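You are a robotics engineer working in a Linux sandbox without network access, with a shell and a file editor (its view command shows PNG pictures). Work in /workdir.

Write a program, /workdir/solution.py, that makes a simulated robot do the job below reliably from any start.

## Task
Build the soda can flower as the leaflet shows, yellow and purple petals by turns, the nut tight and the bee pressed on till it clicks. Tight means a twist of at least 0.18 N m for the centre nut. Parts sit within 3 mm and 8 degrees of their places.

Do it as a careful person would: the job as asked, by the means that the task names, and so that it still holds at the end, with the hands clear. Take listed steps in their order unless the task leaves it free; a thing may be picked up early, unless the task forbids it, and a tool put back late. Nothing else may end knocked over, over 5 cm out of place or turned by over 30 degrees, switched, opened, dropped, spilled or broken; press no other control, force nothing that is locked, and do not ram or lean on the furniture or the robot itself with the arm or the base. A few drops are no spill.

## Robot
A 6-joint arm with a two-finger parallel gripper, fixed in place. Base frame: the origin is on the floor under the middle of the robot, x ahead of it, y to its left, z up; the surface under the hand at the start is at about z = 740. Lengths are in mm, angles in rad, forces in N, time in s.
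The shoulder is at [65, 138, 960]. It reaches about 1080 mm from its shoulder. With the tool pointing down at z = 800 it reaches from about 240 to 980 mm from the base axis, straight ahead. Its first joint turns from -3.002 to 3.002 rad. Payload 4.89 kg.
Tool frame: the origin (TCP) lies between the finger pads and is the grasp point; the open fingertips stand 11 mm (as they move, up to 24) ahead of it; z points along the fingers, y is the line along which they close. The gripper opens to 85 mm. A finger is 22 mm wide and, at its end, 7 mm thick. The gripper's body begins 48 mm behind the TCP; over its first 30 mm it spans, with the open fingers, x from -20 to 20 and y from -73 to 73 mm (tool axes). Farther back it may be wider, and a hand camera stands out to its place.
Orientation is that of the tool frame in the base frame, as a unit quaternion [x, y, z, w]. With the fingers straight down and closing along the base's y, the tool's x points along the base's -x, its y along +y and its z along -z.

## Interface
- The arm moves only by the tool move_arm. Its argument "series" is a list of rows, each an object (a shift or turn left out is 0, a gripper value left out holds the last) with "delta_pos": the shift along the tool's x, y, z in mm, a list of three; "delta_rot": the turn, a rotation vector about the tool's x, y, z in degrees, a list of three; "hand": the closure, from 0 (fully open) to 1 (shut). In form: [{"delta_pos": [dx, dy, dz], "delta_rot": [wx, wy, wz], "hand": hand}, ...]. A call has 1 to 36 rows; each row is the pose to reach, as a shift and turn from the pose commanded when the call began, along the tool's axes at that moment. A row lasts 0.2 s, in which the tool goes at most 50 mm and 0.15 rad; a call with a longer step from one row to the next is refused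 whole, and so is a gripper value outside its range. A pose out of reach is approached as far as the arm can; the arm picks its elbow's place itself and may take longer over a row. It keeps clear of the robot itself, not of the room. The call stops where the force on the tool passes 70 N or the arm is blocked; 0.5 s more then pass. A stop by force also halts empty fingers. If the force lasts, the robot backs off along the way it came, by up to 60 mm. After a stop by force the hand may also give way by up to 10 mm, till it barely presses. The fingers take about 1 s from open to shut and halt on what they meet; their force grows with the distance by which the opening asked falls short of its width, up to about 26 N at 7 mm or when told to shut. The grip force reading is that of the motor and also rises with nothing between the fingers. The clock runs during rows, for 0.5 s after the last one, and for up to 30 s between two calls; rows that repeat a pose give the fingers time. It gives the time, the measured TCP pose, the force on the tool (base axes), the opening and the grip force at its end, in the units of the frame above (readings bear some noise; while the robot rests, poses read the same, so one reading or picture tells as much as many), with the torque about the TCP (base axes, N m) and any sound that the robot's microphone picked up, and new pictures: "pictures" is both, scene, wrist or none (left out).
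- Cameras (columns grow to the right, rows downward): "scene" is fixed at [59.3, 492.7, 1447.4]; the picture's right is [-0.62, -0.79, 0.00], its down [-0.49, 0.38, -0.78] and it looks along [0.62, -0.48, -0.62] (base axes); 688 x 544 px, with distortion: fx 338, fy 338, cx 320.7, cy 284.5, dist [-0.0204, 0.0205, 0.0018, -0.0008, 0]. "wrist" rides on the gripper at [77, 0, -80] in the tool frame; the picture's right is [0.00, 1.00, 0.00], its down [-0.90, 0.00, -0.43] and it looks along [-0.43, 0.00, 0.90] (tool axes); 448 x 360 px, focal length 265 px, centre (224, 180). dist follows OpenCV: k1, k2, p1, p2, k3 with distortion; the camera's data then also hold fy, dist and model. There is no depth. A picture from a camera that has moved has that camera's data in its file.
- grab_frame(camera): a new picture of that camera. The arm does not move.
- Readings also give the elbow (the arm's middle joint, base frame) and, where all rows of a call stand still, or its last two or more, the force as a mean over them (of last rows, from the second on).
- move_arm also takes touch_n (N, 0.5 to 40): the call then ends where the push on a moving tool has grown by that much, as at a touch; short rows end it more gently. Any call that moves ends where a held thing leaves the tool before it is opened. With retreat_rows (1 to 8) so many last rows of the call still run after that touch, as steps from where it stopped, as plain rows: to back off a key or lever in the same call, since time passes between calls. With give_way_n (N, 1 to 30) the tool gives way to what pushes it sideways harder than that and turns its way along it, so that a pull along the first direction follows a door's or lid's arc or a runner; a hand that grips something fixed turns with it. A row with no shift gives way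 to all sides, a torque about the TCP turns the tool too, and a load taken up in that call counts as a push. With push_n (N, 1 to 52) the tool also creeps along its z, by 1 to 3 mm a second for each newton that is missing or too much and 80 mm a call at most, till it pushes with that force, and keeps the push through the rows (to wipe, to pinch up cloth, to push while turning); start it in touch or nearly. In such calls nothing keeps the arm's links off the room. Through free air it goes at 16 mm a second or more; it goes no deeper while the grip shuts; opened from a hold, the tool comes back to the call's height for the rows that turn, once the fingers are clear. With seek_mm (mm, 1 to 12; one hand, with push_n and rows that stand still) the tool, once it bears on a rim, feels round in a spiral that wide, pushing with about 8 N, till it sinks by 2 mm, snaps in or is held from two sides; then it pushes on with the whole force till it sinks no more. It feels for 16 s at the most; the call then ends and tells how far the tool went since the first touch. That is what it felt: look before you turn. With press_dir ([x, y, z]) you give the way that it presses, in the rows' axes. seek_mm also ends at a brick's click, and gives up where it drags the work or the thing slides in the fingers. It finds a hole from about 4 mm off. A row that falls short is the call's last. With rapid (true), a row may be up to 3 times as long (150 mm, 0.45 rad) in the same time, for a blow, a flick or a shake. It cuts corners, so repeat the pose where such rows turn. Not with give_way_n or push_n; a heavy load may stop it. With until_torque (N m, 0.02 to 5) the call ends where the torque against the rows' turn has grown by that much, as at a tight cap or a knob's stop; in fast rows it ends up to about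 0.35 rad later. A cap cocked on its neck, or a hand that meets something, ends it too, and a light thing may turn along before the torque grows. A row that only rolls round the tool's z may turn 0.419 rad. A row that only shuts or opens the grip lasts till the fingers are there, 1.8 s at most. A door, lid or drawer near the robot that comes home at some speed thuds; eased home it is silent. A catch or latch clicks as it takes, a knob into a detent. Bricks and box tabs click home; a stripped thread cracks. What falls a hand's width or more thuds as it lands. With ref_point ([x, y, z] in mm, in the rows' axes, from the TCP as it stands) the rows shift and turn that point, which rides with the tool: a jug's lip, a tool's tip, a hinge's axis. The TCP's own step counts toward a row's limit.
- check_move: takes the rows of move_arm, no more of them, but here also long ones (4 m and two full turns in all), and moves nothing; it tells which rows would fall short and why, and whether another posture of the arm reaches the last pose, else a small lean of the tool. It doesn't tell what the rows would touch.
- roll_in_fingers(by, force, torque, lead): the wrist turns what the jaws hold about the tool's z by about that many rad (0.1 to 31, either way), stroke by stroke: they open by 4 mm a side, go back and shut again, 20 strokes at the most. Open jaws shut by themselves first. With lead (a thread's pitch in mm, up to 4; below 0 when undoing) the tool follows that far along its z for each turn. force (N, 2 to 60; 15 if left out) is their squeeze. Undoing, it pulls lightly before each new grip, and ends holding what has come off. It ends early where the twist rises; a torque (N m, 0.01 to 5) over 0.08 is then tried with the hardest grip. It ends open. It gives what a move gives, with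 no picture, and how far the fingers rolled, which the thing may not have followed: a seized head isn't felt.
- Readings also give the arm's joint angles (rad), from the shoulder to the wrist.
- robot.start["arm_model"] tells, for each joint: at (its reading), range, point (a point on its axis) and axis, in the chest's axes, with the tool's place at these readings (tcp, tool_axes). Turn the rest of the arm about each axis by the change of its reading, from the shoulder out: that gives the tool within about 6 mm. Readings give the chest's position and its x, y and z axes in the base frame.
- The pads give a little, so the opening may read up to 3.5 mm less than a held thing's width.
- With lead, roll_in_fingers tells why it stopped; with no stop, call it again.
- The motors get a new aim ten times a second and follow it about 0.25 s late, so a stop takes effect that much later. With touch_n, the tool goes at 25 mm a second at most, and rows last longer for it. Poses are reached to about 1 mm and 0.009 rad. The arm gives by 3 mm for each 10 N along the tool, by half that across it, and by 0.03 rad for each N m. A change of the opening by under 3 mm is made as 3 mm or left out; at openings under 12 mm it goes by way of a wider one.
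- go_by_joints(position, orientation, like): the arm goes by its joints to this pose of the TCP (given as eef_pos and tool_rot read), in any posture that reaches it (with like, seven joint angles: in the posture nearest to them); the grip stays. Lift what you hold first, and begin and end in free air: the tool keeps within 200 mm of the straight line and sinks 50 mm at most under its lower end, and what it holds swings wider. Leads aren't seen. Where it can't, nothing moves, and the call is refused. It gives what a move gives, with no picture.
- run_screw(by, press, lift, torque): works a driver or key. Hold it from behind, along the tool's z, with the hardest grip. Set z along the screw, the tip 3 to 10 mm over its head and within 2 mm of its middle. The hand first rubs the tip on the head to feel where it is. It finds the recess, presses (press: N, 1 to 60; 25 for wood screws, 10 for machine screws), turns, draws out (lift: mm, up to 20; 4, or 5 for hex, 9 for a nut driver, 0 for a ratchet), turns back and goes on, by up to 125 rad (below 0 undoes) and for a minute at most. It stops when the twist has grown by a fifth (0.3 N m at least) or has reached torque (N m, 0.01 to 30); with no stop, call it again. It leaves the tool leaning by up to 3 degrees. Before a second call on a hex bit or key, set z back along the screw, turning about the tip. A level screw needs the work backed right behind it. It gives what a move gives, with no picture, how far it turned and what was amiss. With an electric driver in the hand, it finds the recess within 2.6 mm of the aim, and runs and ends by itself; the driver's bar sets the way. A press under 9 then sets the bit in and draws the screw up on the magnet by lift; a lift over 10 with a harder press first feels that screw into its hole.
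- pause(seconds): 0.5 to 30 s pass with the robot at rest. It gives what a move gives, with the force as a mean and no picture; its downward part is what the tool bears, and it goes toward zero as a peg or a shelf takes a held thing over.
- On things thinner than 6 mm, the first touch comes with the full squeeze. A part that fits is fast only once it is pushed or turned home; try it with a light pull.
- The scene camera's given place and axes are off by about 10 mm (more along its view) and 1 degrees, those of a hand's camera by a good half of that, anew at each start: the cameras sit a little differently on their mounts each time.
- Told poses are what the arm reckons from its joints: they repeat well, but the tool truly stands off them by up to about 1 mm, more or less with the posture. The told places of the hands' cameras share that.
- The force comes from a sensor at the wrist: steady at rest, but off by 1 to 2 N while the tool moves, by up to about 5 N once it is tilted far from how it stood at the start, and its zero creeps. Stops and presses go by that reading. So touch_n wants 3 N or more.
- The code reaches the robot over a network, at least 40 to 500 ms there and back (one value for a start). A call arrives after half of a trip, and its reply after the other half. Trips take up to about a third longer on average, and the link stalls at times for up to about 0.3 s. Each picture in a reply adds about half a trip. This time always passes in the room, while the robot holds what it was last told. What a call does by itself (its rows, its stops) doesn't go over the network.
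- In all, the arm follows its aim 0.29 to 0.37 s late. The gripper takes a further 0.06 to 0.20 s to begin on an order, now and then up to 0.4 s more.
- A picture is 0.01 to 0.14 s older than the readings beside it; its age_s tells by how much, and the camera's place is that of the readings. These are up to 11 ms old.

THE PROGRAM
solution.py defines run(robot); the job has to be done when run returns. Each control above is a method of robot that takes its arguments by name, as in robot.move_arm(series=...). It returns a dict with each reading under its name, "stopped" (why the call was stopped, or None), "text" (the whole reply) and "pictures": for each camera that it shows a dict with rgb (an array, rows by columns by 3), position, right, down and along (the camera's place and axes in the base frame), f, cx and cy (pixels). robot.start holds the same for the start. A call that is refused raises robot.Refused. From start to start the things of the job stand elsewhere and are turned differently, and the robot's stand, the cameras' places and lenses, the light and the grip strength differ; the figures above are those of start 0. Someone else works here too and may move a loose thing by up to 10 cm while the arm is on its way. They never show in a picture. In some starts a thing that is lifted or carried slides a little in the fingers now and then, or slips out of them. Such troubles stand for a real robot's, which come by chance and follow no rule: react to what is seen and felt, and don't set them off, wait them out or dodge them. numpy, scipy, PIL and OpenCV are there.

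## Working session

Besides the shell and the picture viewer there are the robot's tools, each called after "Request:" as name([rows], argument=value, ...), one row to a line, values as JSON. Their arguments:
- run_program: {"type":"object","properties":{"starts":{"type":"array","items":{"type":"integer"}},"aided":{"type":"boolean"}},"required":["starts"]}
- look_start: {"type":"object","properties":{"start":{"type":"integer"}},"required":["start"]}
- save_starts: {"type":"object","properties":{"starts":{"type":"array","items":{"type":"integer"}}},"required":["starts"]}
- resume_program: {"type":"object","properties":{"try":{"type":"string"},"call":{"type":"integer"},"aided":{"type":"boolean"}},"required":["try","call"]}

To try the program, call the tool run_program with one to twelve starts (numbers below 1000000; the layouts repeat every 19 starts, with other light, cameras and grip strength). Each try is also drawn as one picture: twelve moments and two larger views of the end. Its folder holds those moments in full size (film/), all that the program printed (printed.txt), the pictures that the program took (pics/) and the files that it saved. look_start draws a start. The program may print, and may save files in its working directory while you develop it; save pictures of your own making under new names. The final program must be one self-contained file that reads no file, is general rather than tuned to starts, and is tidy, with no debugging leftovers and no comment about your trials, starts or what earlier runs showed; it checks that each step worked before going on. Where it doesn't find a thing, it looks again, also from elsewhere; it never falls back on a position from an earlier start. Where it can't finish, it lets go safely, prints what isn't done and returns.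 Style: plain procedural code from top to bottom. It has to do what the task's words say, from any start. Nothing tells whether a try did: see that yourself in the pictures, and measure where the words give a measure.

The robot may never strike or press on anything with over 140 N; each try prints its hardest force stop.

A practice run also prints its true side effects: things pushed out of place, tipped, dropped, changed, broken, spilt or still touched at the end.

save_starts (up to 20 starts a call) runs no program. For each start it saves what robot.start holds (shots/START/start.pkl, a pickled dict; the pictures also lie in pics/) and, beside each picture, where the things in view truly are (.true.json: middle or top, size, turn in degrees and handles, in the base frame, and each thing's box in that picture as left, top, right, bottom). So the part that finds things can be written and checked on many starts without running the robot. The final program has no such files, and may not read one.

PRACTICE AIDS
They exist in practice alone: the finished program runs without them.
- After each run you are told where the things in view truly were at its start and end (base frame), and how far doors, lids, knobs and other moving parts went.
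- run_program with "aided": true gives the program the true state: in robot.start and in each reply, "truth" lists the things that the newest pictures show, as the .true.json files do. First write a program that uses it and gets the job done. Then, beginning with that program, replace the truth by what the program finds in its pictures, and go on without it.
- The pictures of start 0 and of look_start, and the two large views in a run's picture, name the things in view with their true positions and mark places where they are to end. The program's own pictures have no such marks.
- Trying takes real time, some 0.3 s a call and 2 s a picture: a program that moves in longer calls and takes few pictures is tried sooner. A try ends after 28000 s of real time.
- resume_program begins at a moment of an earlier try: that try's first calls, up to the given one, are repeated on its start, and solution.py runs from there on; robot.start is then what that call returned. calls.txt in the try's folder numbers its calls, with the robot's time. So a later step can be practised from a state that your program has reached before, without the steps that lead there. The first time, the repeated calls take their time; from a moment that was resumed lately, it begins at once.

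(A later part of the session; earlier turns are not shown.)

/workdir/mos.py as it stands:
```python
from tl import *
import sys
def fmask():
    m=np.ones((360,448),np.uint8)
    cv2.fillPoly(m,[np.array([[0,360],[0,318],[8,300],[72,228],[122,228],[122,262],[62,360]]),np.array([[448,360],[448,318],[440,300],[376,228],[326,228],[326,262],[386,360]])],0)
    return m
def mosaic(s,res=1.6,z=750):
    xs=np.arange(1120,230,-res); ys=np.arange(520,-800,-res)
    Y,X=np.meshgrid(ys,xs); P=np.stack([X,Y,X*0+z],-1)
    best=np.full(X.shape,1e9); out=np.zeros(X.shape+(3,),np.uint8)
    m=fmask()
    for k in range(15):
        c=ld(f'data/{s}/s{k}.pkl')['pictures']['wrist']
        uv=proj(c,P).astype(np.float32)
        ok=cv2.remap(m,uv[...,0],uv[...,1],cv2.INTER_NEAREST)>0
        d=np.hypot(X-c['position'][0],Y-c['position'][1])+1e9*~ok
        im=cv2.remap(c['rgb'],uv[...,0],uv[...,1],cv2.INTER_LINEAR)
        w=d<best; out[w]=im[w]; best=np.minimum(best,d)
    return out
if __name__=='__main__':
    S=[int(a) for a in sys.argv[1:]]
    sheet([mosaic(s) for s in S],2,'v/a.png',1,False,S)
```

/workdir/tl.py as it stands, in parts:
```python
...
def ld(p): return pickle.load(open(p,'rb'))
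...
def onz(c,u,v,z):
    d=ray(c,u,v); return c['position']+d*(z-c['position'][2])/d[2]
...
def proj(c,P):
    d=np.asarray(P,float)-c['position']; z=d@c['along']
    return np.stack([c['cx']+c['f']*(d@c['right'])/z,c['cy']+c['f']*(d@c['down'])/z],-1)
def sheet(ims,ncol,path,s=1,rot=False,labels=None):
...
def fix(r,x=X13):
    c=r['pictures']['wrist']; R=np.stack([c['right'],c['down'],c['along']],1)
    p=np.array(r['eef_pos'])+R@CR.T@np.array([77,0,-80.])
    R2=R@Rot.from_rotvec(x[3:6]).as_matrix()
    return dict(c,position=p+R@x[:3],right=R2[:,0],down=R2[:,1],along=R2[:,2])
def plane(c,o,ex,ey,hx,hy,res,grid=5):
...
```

View /workdir/v/a.png

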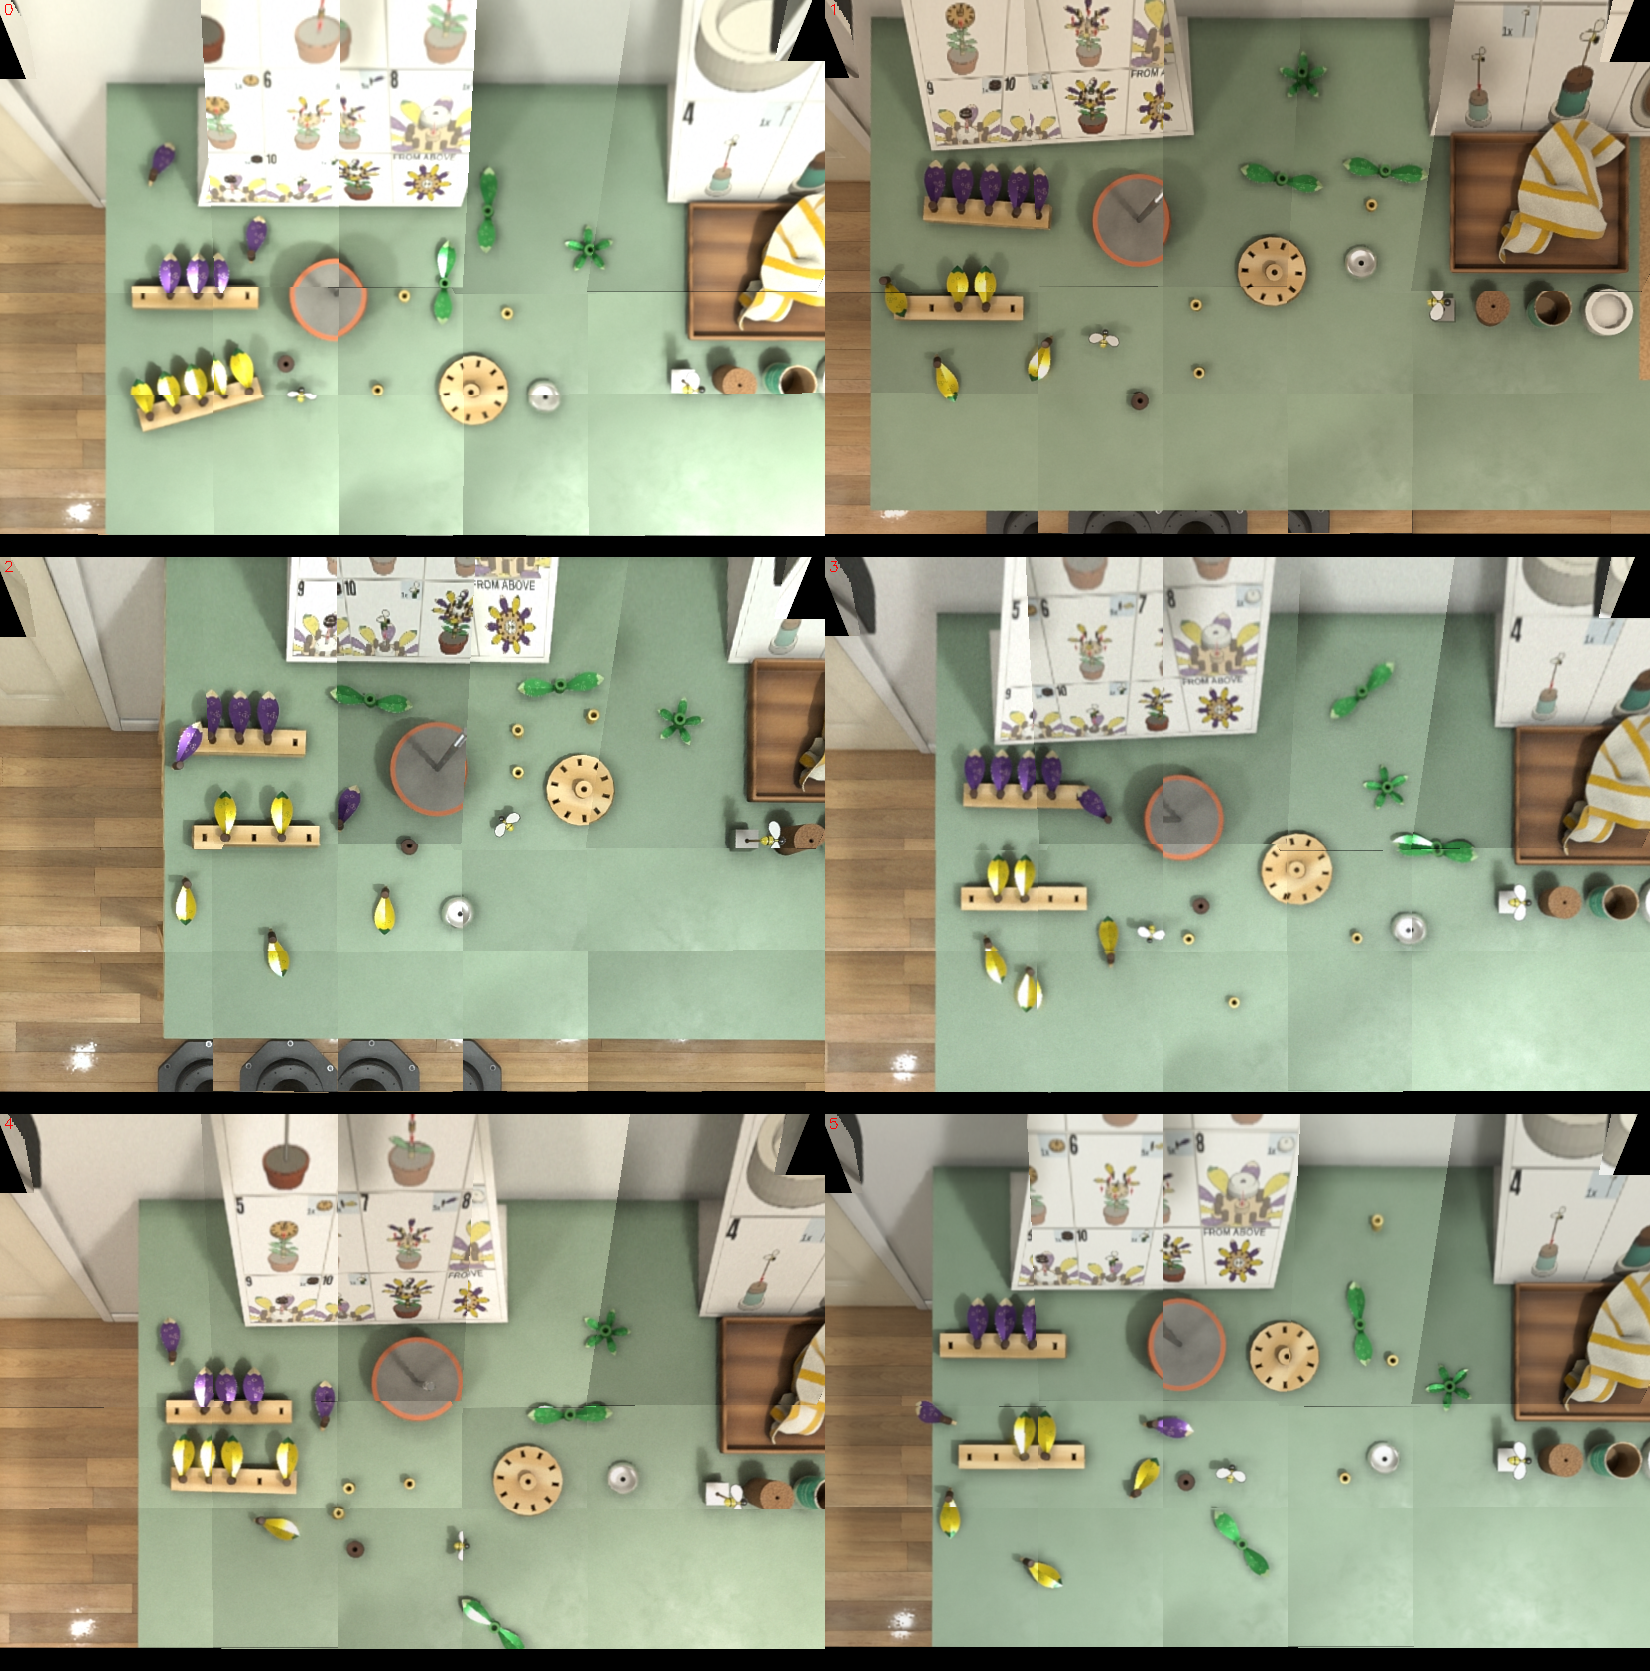

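```bash
cd /workdir && python3 mos.py 6 7 8 9 10 11 && cp v/a.png v/b.png && python3 mos.py 12 13 14 15 16 17 18
```

```text
(no output)
```

View /workdir/v/b.png

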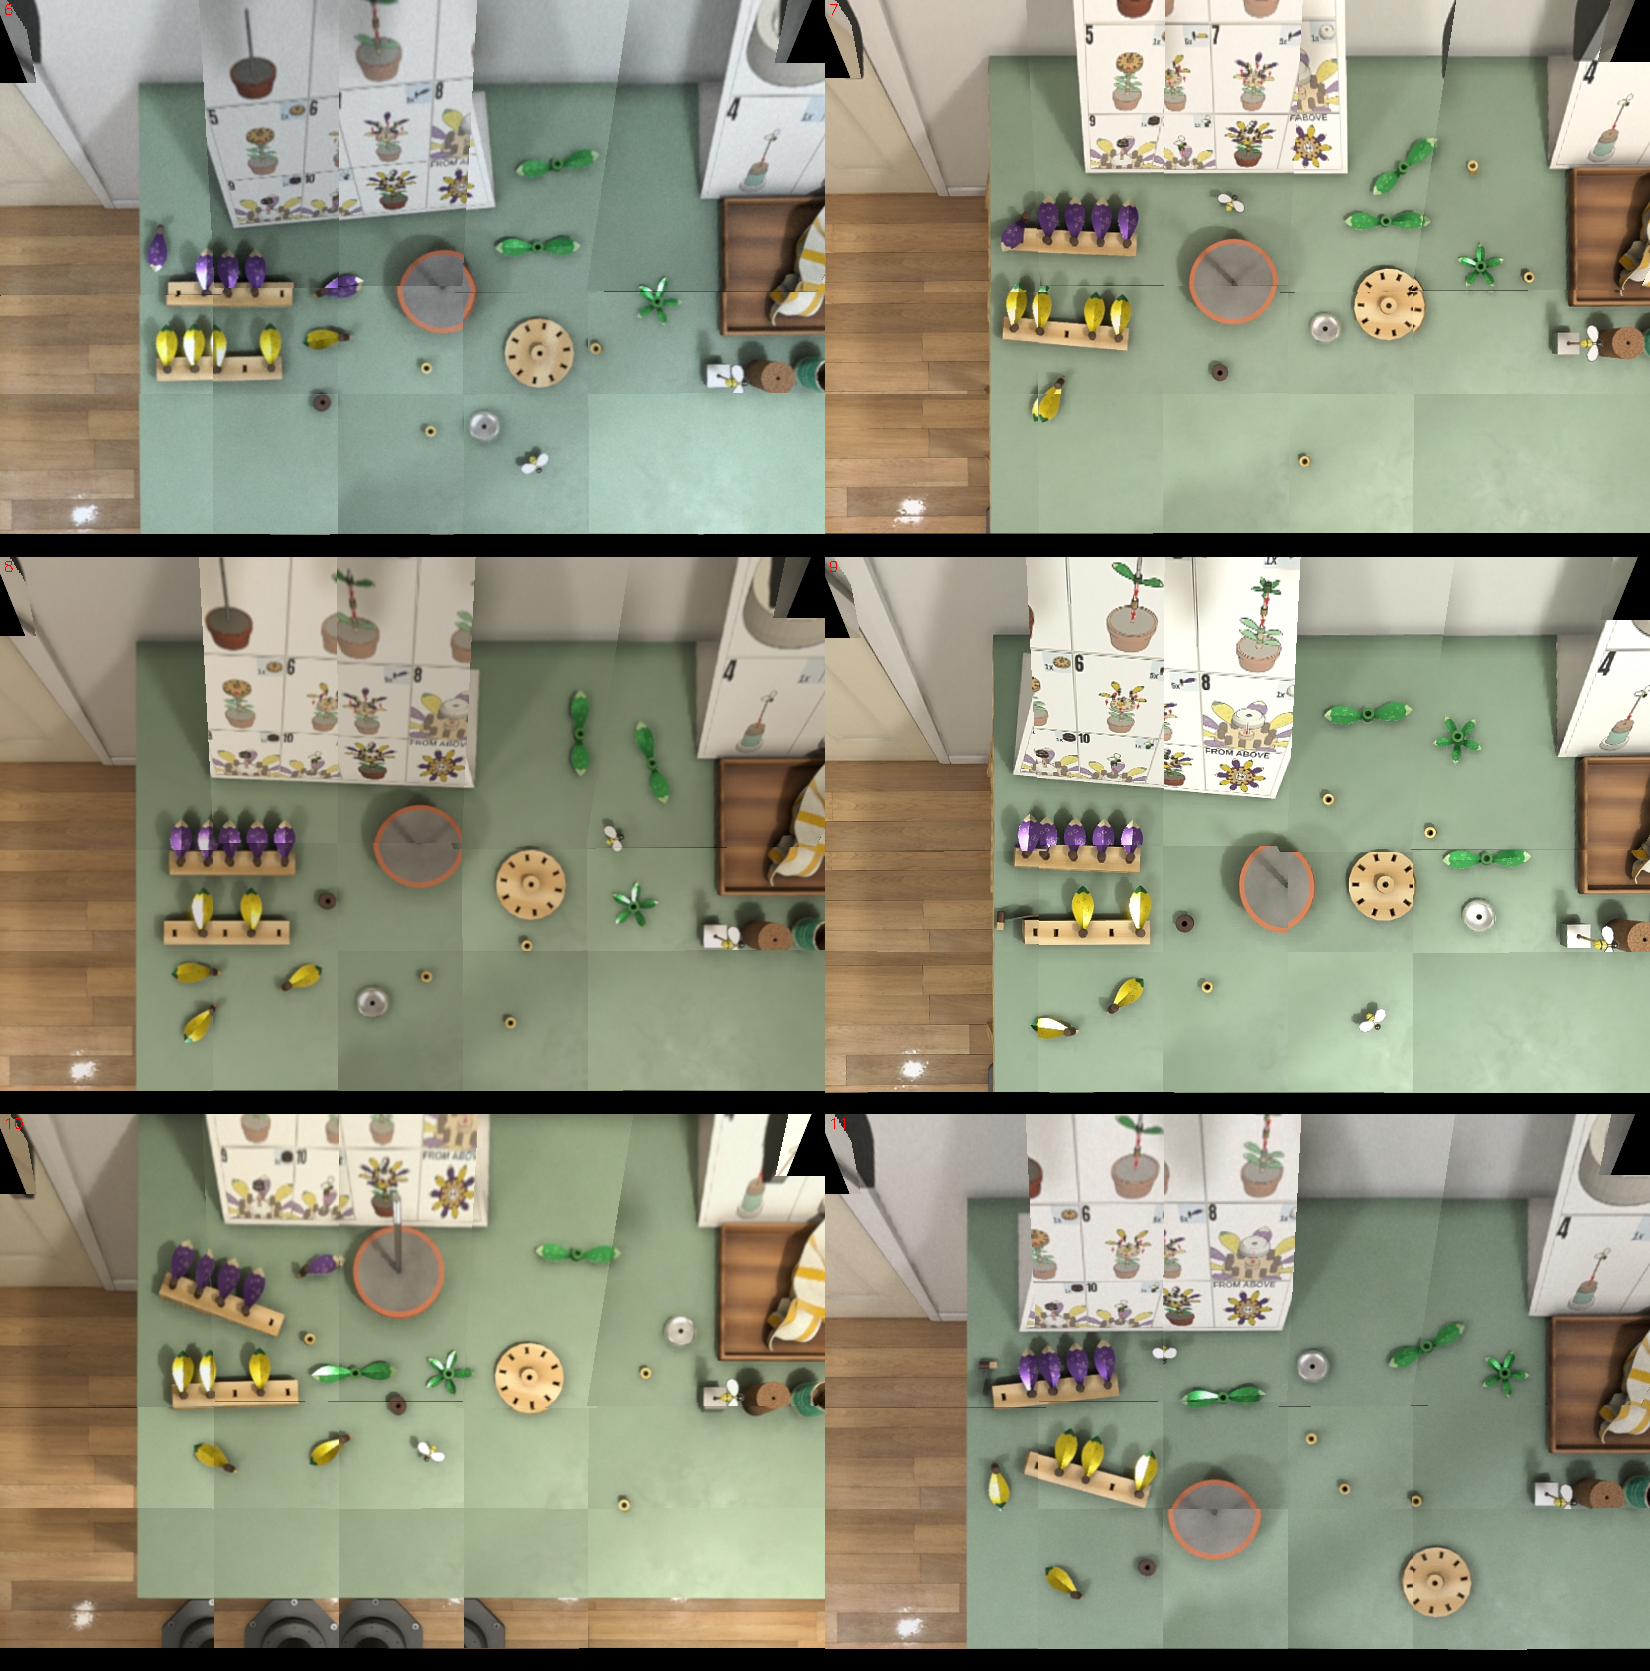

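View /workdir/v/a.png

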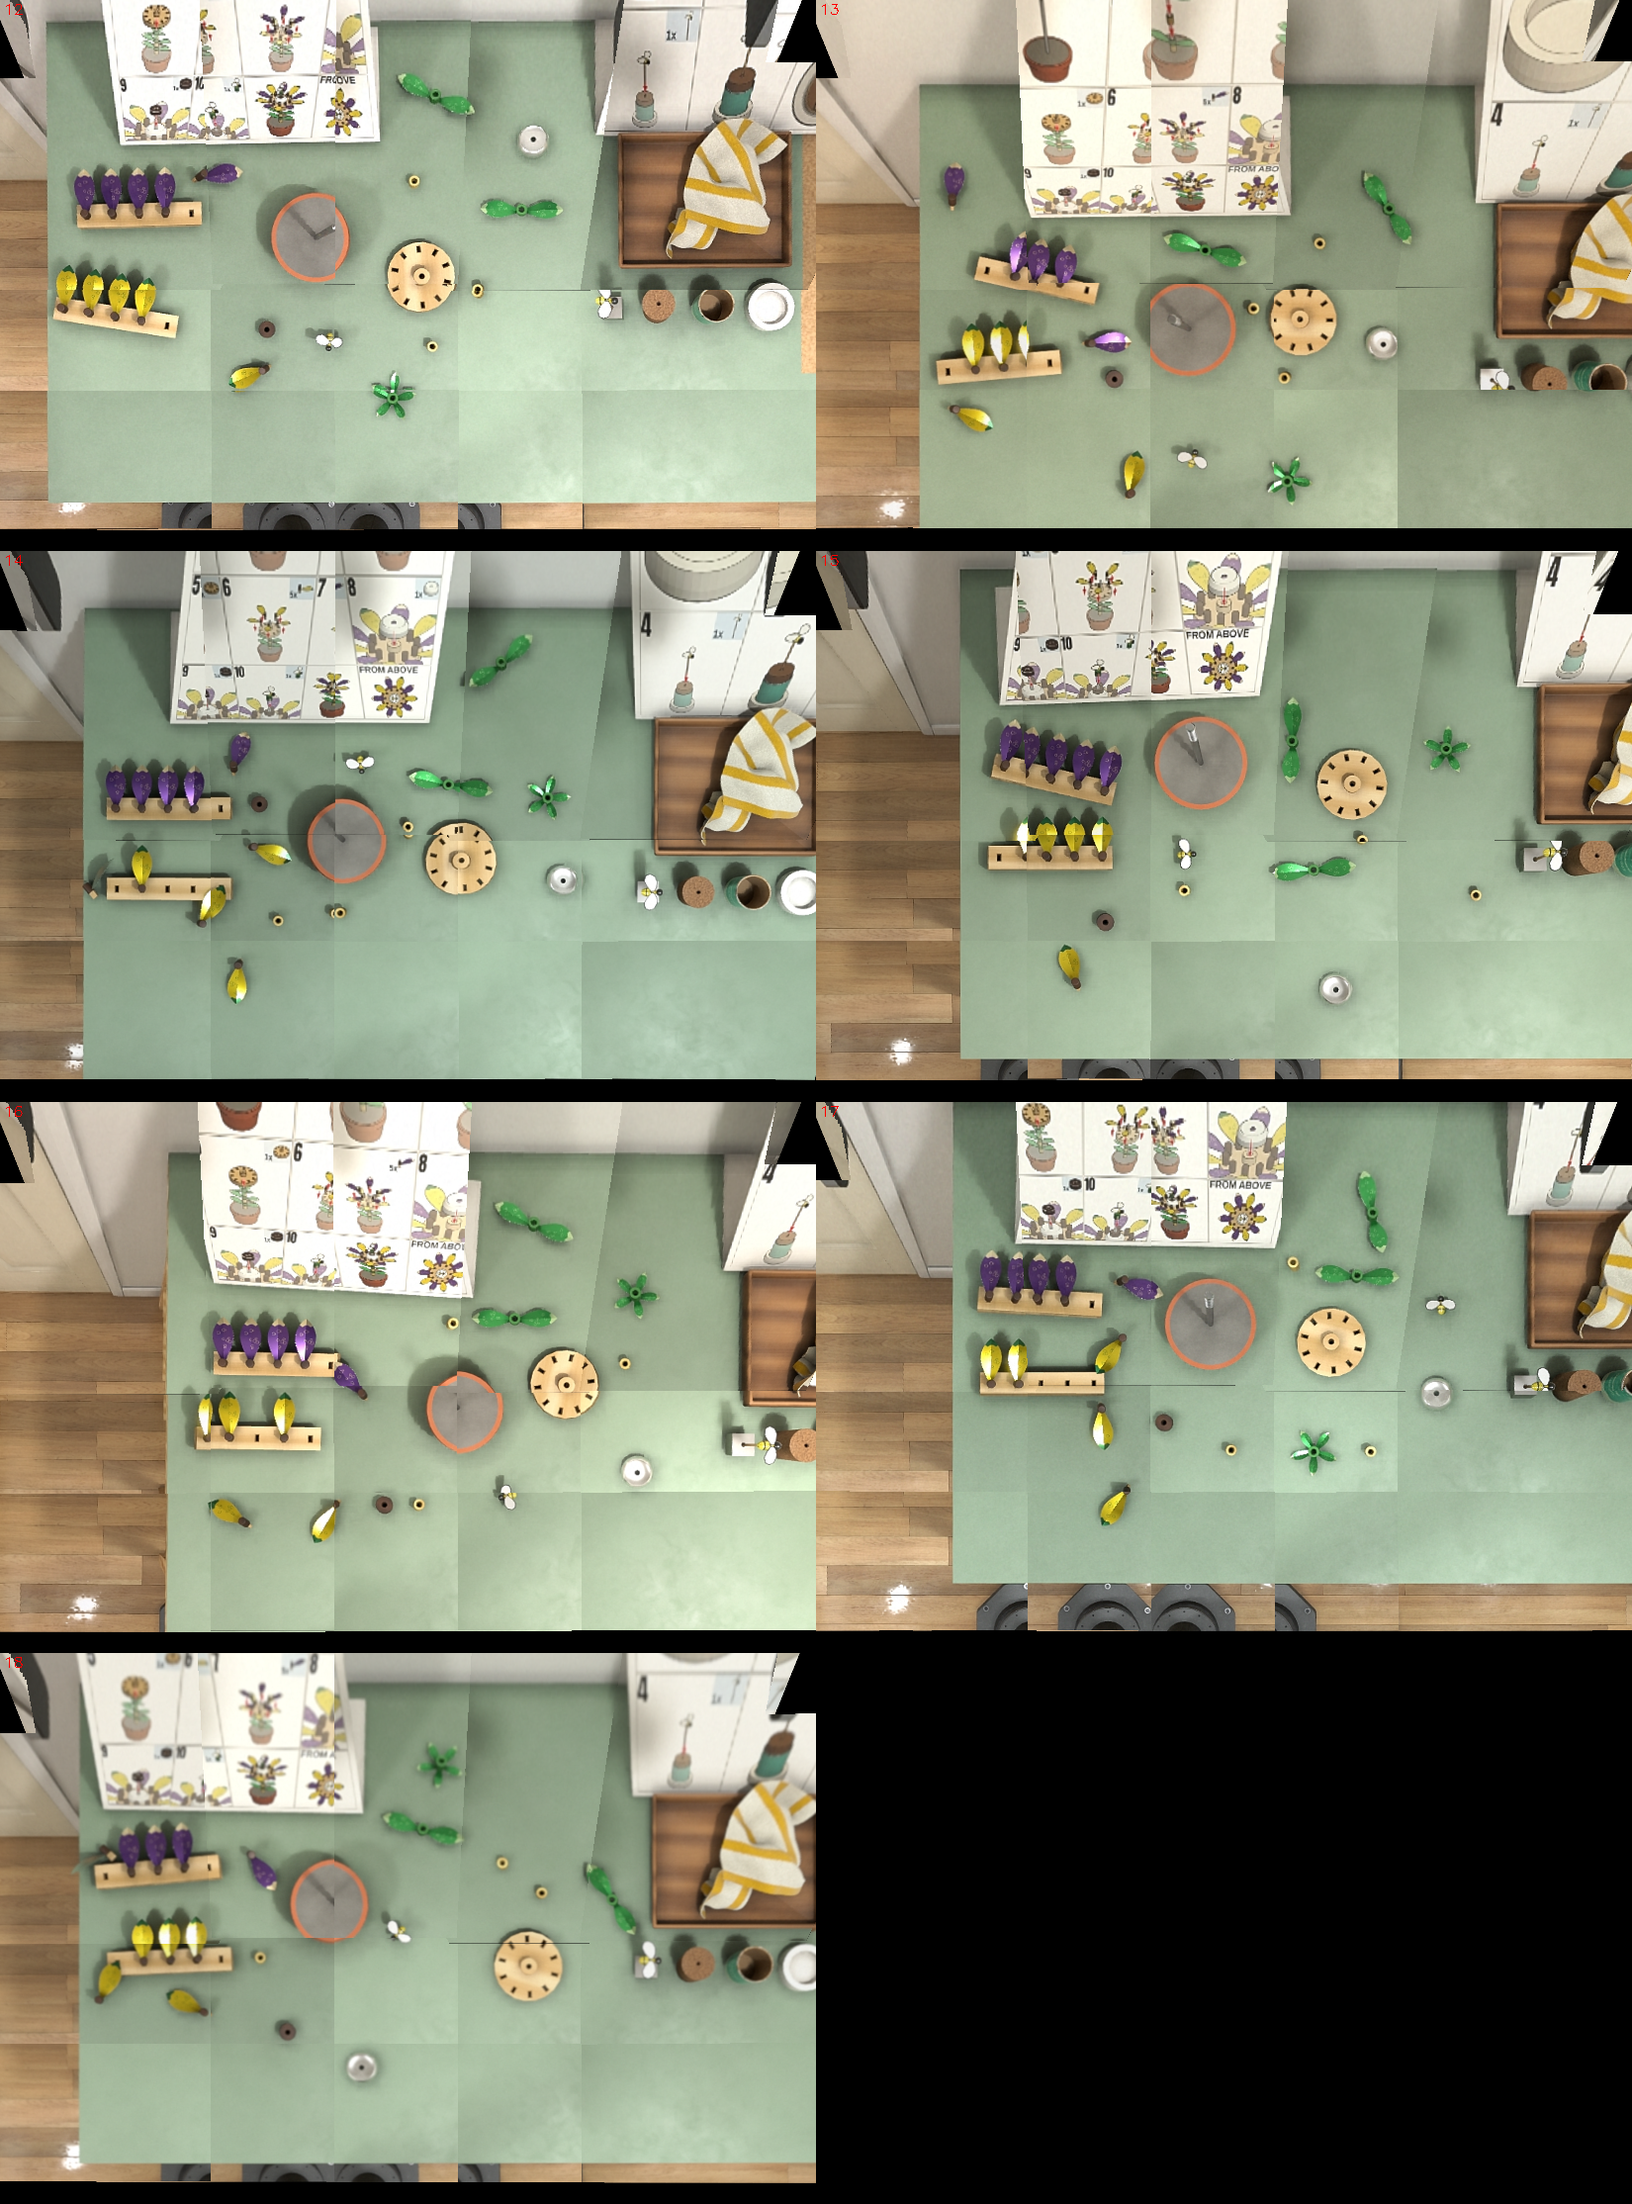

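```bash
cd /workdir
python3 - <<'E'
from tl import *
for s in range(19):
    T=ld(f'data/{s}/T.pkl'); U=[]
    for t in T:
        if not any(np.linalg.norm(np.subtract(t['centre'],u['centre']))<5 for u in U): U.append(t)
    st=[t for t in U if 'stand' in t['name']][0]['centre']
    P=[t for t in U if 'petal' in t['name']]
    o=[]
    for t in P:
        a=np.radians(t['yaw']); kb=np.array(t['centre'][:2])-28*np.array([np.cos(a),np.sin(a)])
        d=np.linalg.norm(kb-st[:2])
        if t['tilt'] not in (3,22) or d<200: o.append((t['name'][0],[int(v) for v in t['centre']],int(t['yaw']),t['tilt'],int(d)))
    print(s,len(P),sorted(set(t['name'] for t in U if 'petal' not in t['name']))if s==0 else '',o)
E
```

```text
0 7 ['bamboo spacer', 'can bottom dome', 'collar with leaves', 'five-pointed calyx', 'slotted hub', 'stem stand'] [('y', [529, 125, 761], 16, 3, 188)]
1 7  [('y', [640, 404, 754], -154, 1, 402)]
2 7  [('p', [812, 219, 757], -25, 18, 409)]
3 7  []
4 7  []
5 7  [('p', [640, 345, 736], 65, 37, 392)]
6 7  [('y', [575, -1, 743], 98, 22, 166)]
7 7  [('y', [607, 43, 761], -5, 3, 199), ('p', [740, 212, 758], 146, 8, 347)]
8 7  []
9 7  [('y', [537, 210, 754], -94, 90, 445)]
10 7  []
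11 7  [('y', [546, 19, 761], -15, 3, 131), ('p', [690, 266, 754], 180, 90, 437)]
12 7  []
13 8  []
14 8  [('y', [588, 363, 754], -49, 90, 423), ('y', [543, 185, 752], -28, 4, 263), ('y', [634, 93, 743], -107, 22, 152)]
15 8  []
16 7  []
17 7  [('y', [720, 44, 752], 145, 6, 147)]
18 7  [('y', [593, 348, 752], -27, 4, 399), ('p', [783, 372, 754], 137, 90, 373)]
```

```bash
cd /workdir && python3 - <<'E'
from tl import *
ims=[];lab=[]
for s,p in [(9,(537,222,754)),(11,(700,266,754)),(14,(580,372,754)),(18,(790,365,754)),(5,(640,335,745)),(7,(745,208,765))]:
    V=[]
    for k in range(15):
        c=ld(f'data/{s}/s{k}.pkl')['pictures']['wrist']; u,v=proj(c,p)
        if 35<u<413 and 35<v<325 and (v<200 or 150<u<300): V.append((np.linalg.norm(c['position']-p),k,c,u,v))
    V.sort(key=lambda t:t[0])
    for d,k,c,u,v in (V*2)[:5]:
        ims.append(cv2.getRectSubPix(c['rgb'],(80,80),(float(u),float(v))));lab.append(f'{s}/{k}')
sheet(ims,5,'v/a.png',3.5,True,lab)
E
```

```text
(no output)
```

View /workdir/v/a.png

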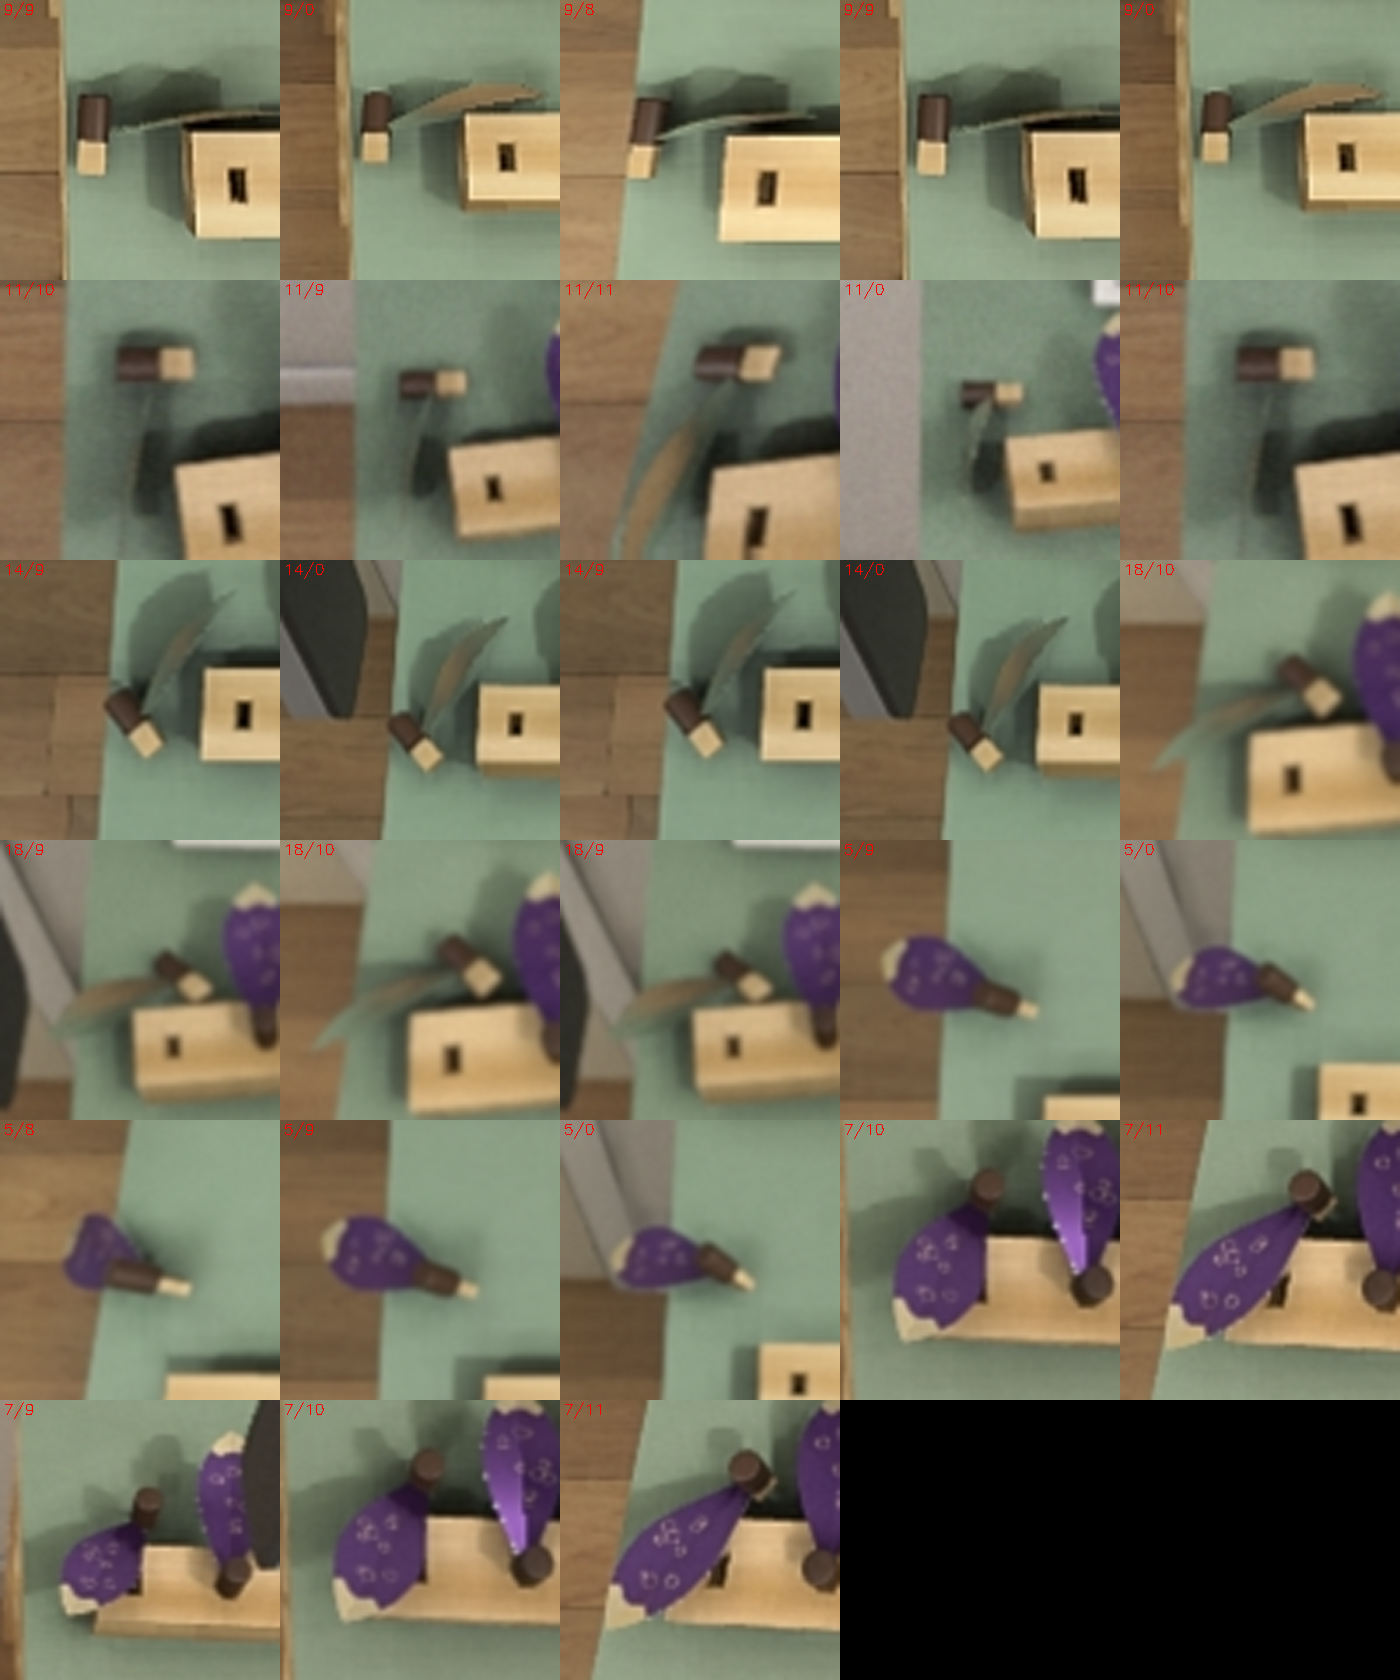

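```bash
cd /workdir && cat > col.py <<'E'
from tl import *
def logs(rgb): return np.log(rgb.astype(np.float32)+12)
out={}
for s in range(19):
    C=[ld(f'data/{s}/s{k}.pkl')['pictures']['wrist'] for k in range(15)]
    L=np.concatenate([logs(c['rgb'][40:220:4,100:350:4]).reshape(-1,3) for c in C[1:4]])
    tu,tv=np.median(L[:,0]-L[:,1]),np.median(L[:,2]-L[:,1])
    T=ld(f'data/{s}/T.pkl'); per=[]
    for c in C:
        l=logs(c['rgb']); u=l[...,0]-l[...,1]-tu; v=l[...,2]-l[...,1]-tv
        m=np.hypot(u,v)<.07; b=np.median(l[...,1][m]); per.append((np.median(u[m]),np.median(v[m]),np.exp(b)-12))
        F=np.dstack([u,v,l[...,1]-b])
        for t in T:
            p=np.array(t['centre'],float); a=np.radians(t['yaw']); e=np.array([np.cos(a),np.sin(a),0]); n=t['name']
            ring=lambda r,z:[[p[0]+r*np.cos(q),p[1]+r*np.sin(q),z] for q in np.arange(0,6.28,.7)]
            S={'slotted hub':[('wood',ring(28,754))],'stem stand':[('soil',ring(35,792))],'can bottom dome':[('dome',ring(14,754))],
               'collar with leaves':[('green',[p+e*k for k in(-45,-38,38,45)])],'yellow petal':[('yellow',[p+e*k+[0,0,9] for k in(0,8,15)])],'purple petal':[('purple',[p+e*k+[0,0,9] for k in(0,8,15)])]}.get(n,[])
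            if np.hypot(*(p-c['position'])[:2])>130 or ('petal' in n and t['tilt']>25): continue
            for k,P in S:
                for x,y in proj(c,np.array(P)).astype(int):
                    if 0<=y<225 and 0<=x<448: out.setdefault(k,[]).append(F[y,x])
    per=np.array(per); print(s,np.round([tu,tv],2),np.round(per[:,:2].std(0),3),np.round([per[:,2].min(),per[:,2].max()]))
for k,v in out.items():
    v=np.array(v); print(k,len(v),*[np.round(np.percentile(v[:,i],[5,25,50,75,95]),2) for i in range(3)])
E
python3 col.py
python3 - <<'E'
import sys; sys.path.insert(0,'/workdir')
from tl import *
ims=[];lab=[]
for s in (0,1,18):
    for n in ('h0','h1','t0','t1'):
        ims.append(ld(f'/workdir/data/{s}/{n}.pkl')['pictures']['wrist']['rgb']);lab.append(f'{s}/{n}')
sheet(ims,4,'/workdir/v/a.png',1,True,lab)
E
```

```text
0 [-0.12 -0.17] [0.002 0.006] [162. 213.]
1 [-0.06 -0.2 ] [0.002 0.01 ] [ 98. 158.]
2 [-0.13 -0.15] [0.002 0.009] [141. 202.]
3 [-0.13 -0.14] [0.004 0.008] [124. 208.]
4 [-0.08 -0.18] [0.003 0.007] [131. 187.]
5 [-0.12 -0.14] [0.003 0.008] [117. 194.]
6 [-0.15 -0.08] [0.005 0.008] [106. 189.]
7 [-0.09 -0.16] [0.002 0.006] [144. 193.]
8 [-0.07 -0.2 ] [0.002 0.008] [108. 149.]
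9 [-0.11 -0.17] [0.003 0.005] [141. 192.]
10 [-0.08 -0.2 ] [0.002 0.009] [137. 191.]
11 [-0.1  -0.13] [0.003 0.005] [121. 166.]
12 [-0.1  -0.13] [0.002 0.007] [123. 214.]
13 [-0.07 -0.19] [0.002 0.006] [140. 180.]
14 [-0.13 -0.14] [0.003 0.01 ] [128. 193.]
15 [-0.11 -0.16] [0.002 0.008] [141. 186.]
16 [-0.09 -0.17] [0.003 0.006] [158. 206.]
17 [-0.12 -0.14] [0.002 0.008] [150. 201.]
18 [-0.11 -0.15] [0.003 0.009] [130. 187.]
yellow 405 [0.11 0.17 0.21 0.22 0.24] [-1.5  -1.33 -1.21 -0.68  0.09] [-0.28 -0.12  0.01  0.22  0.43]
wood 239 [0.19 0.23 0.27 0.29 0.3 ] [-0.24 -0.21 -0.17 -0.12 -0.08] [0.01 0.07 0.12 0.19 0.25]
dome 230 [0.08 0.11 0.12 0.13 0.14] [0.06 0.09 0.1  0.12 0.17] [-0.14 -0.03  0.07  0.24  0.36]
green 94 [-0.71 -0.66 -0.62 -0.55 -0.48] [-0.52 -0.48 -0.46 -0.42 -0.34] [-0.33 -0.18 -0.08 -0.03  0.25]
soil 230 [0.12 0.13 0.13 0.14 0.15] [0.06 0.07 0.07 0.08 0.09] [-0.39 -0.22 -0.17 -0.13 -0.09]
purple 116 [0.28 0.4  0.46 0.48 0.51] [0.37 0.56 0.67 0.72 0.77] [-1.16 -1.02 -0.83 -0.57  0.28]
```

View /workdir/v/a.png

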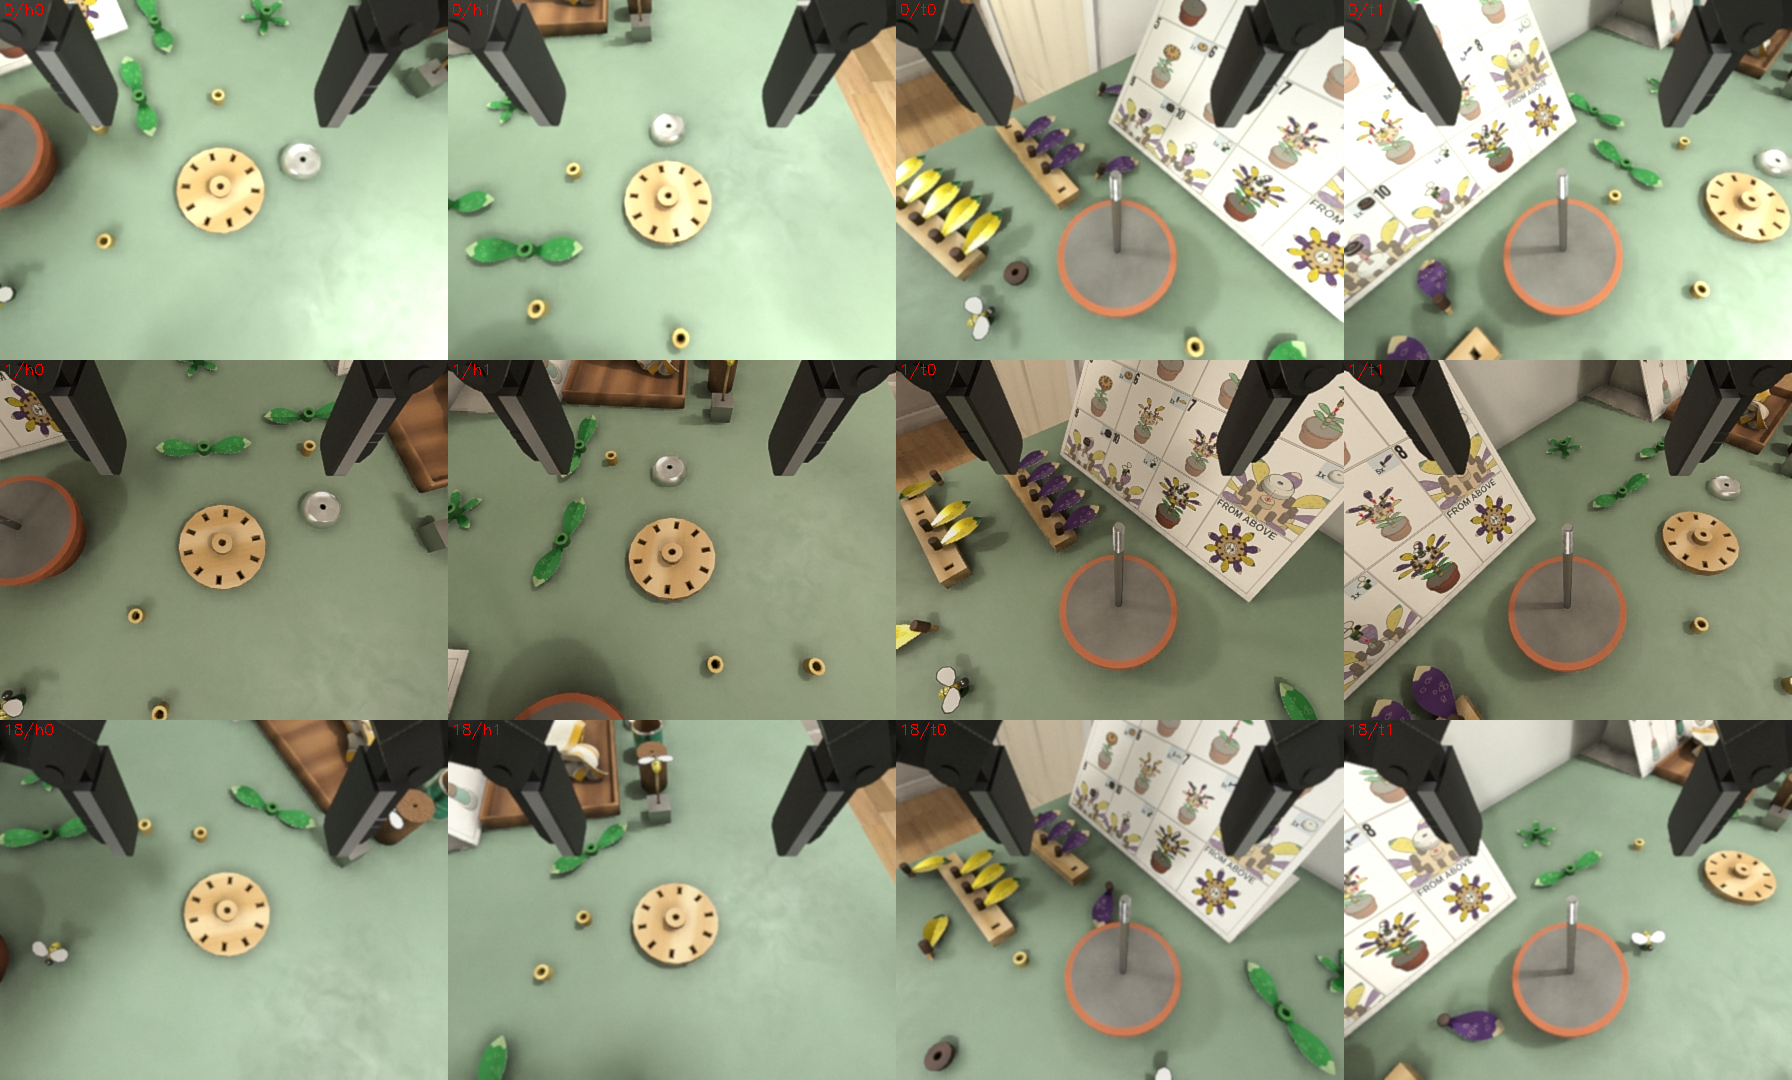

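```bash
cd /workdir
python3 - <<'E'
from tl import *
from scipy.spatial.transform import Rotation as Rot
for s in (0,1,5,9,18):
    r=ld(f'shots/{s}/start.pkl'); c=r['pictures']['wrist']; R=Rot.from_quat(r['tool_rot']).as_matrix()
    print(s,np.round(R.T@(np.array(c['position'])-r['eef_pos']),1),np.round(R.T@c['along'],3),c['f'],c['cx'],c['cy'],[k for k in c if k not in('rgb','position','right','down','along','f','cx','cy')],r['chest position'],r['chest axes'][0])
D='runs/005_start13/'; E6='runs/006_start13/'
import os; print(sorted(f for f in os.listdir(E6) if f.endswith('pkl')))
ims=[]
for f,p,h in [(D+'spacer0',(519,-244,756),20),(D+'spacer1',(519,-244,756),20),(D+'calyx0',(351,-252,756),20),(D+'leaf0',(791,-408,752),20),(D+'hub0',(609,-270,766),20),(D+'dome0',(570,-398,754),32),(D+'dome1',(570,-398,754),32),(D+'stem1',(593,-90,934),20),(E6+'bee0',(386.4,-93.4,767),32),(E6+'bee1',(386.4,-93.4,767),32),(E6+'nut0',None,20),(E6+'nut1',None,20)]:
    c=fix(ld(f+'.pkl'))
    if p is None: p=onz(c,224,180,754)
    ims.append(plane(c,p,[1,0,0],[0,1,0],(-h,h),(-h,h),h/160,5))
sheet(ims,4,'v/a.png')
E
```

```text
0 [ 77.7  -1.1 -79.5] [-0.43  -0.001  0.903] 264.7 224.0 180.0 ['age_s'] [-0.1, 0.0, 960.1] [1.0, 0.0004, 0.0]
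1 [ 75.8   0.8 -79.2] [-0.431 -0.     0.903] 264.7 224.0 180.0 ['age_s'] [0.1, 0.1, 960.0] [1.0, 0.0, 0.0]
5 [ 76.2  -0.3 -79.7] [-0.431  0.     0.903] 264.7 224.0 180.0 ['age_s'] [-0.1, -0.1, 959.6] [1.0, 0.0, 0.0]
9 [ 77.9  -0.  -79.3] [-0.43  -0.001  0.903] 264.7 224.0 180.0 ['age_s'] [0.0, 0.0, 960.0] [1.0, 0.0004, 0.0]
18 [ 77.5   0.6 -79.5] [-0.43   0.001  0.903] 264.7 224.0 180.0 ['age_s'] [0.1, -0.1, 959.9] [1.0, 0.0004, 0.0]
['bee0.pkl', 'bee1.pkl', 'bee2.pkl', 'bee3.pkl', 'bee4.pkl', 'g0.pkl', 'g1.pkl', 'g2.pkl', 'g3.pkl', 'g4.pkl', 'g5.pkl', 'h0.pkl', 'h1.pkl', 'h10.pkl', 'h11.pkl', 'h12.pkl', 'h2.pkl', 'h3.pkl', 'h4.pkl', 'h5.pkl', 'h6.pkl', 'h7.pkl', 'h8.pkl', 'h9.pkl', 'nut0.pkl', 'nut1.pkl']
```

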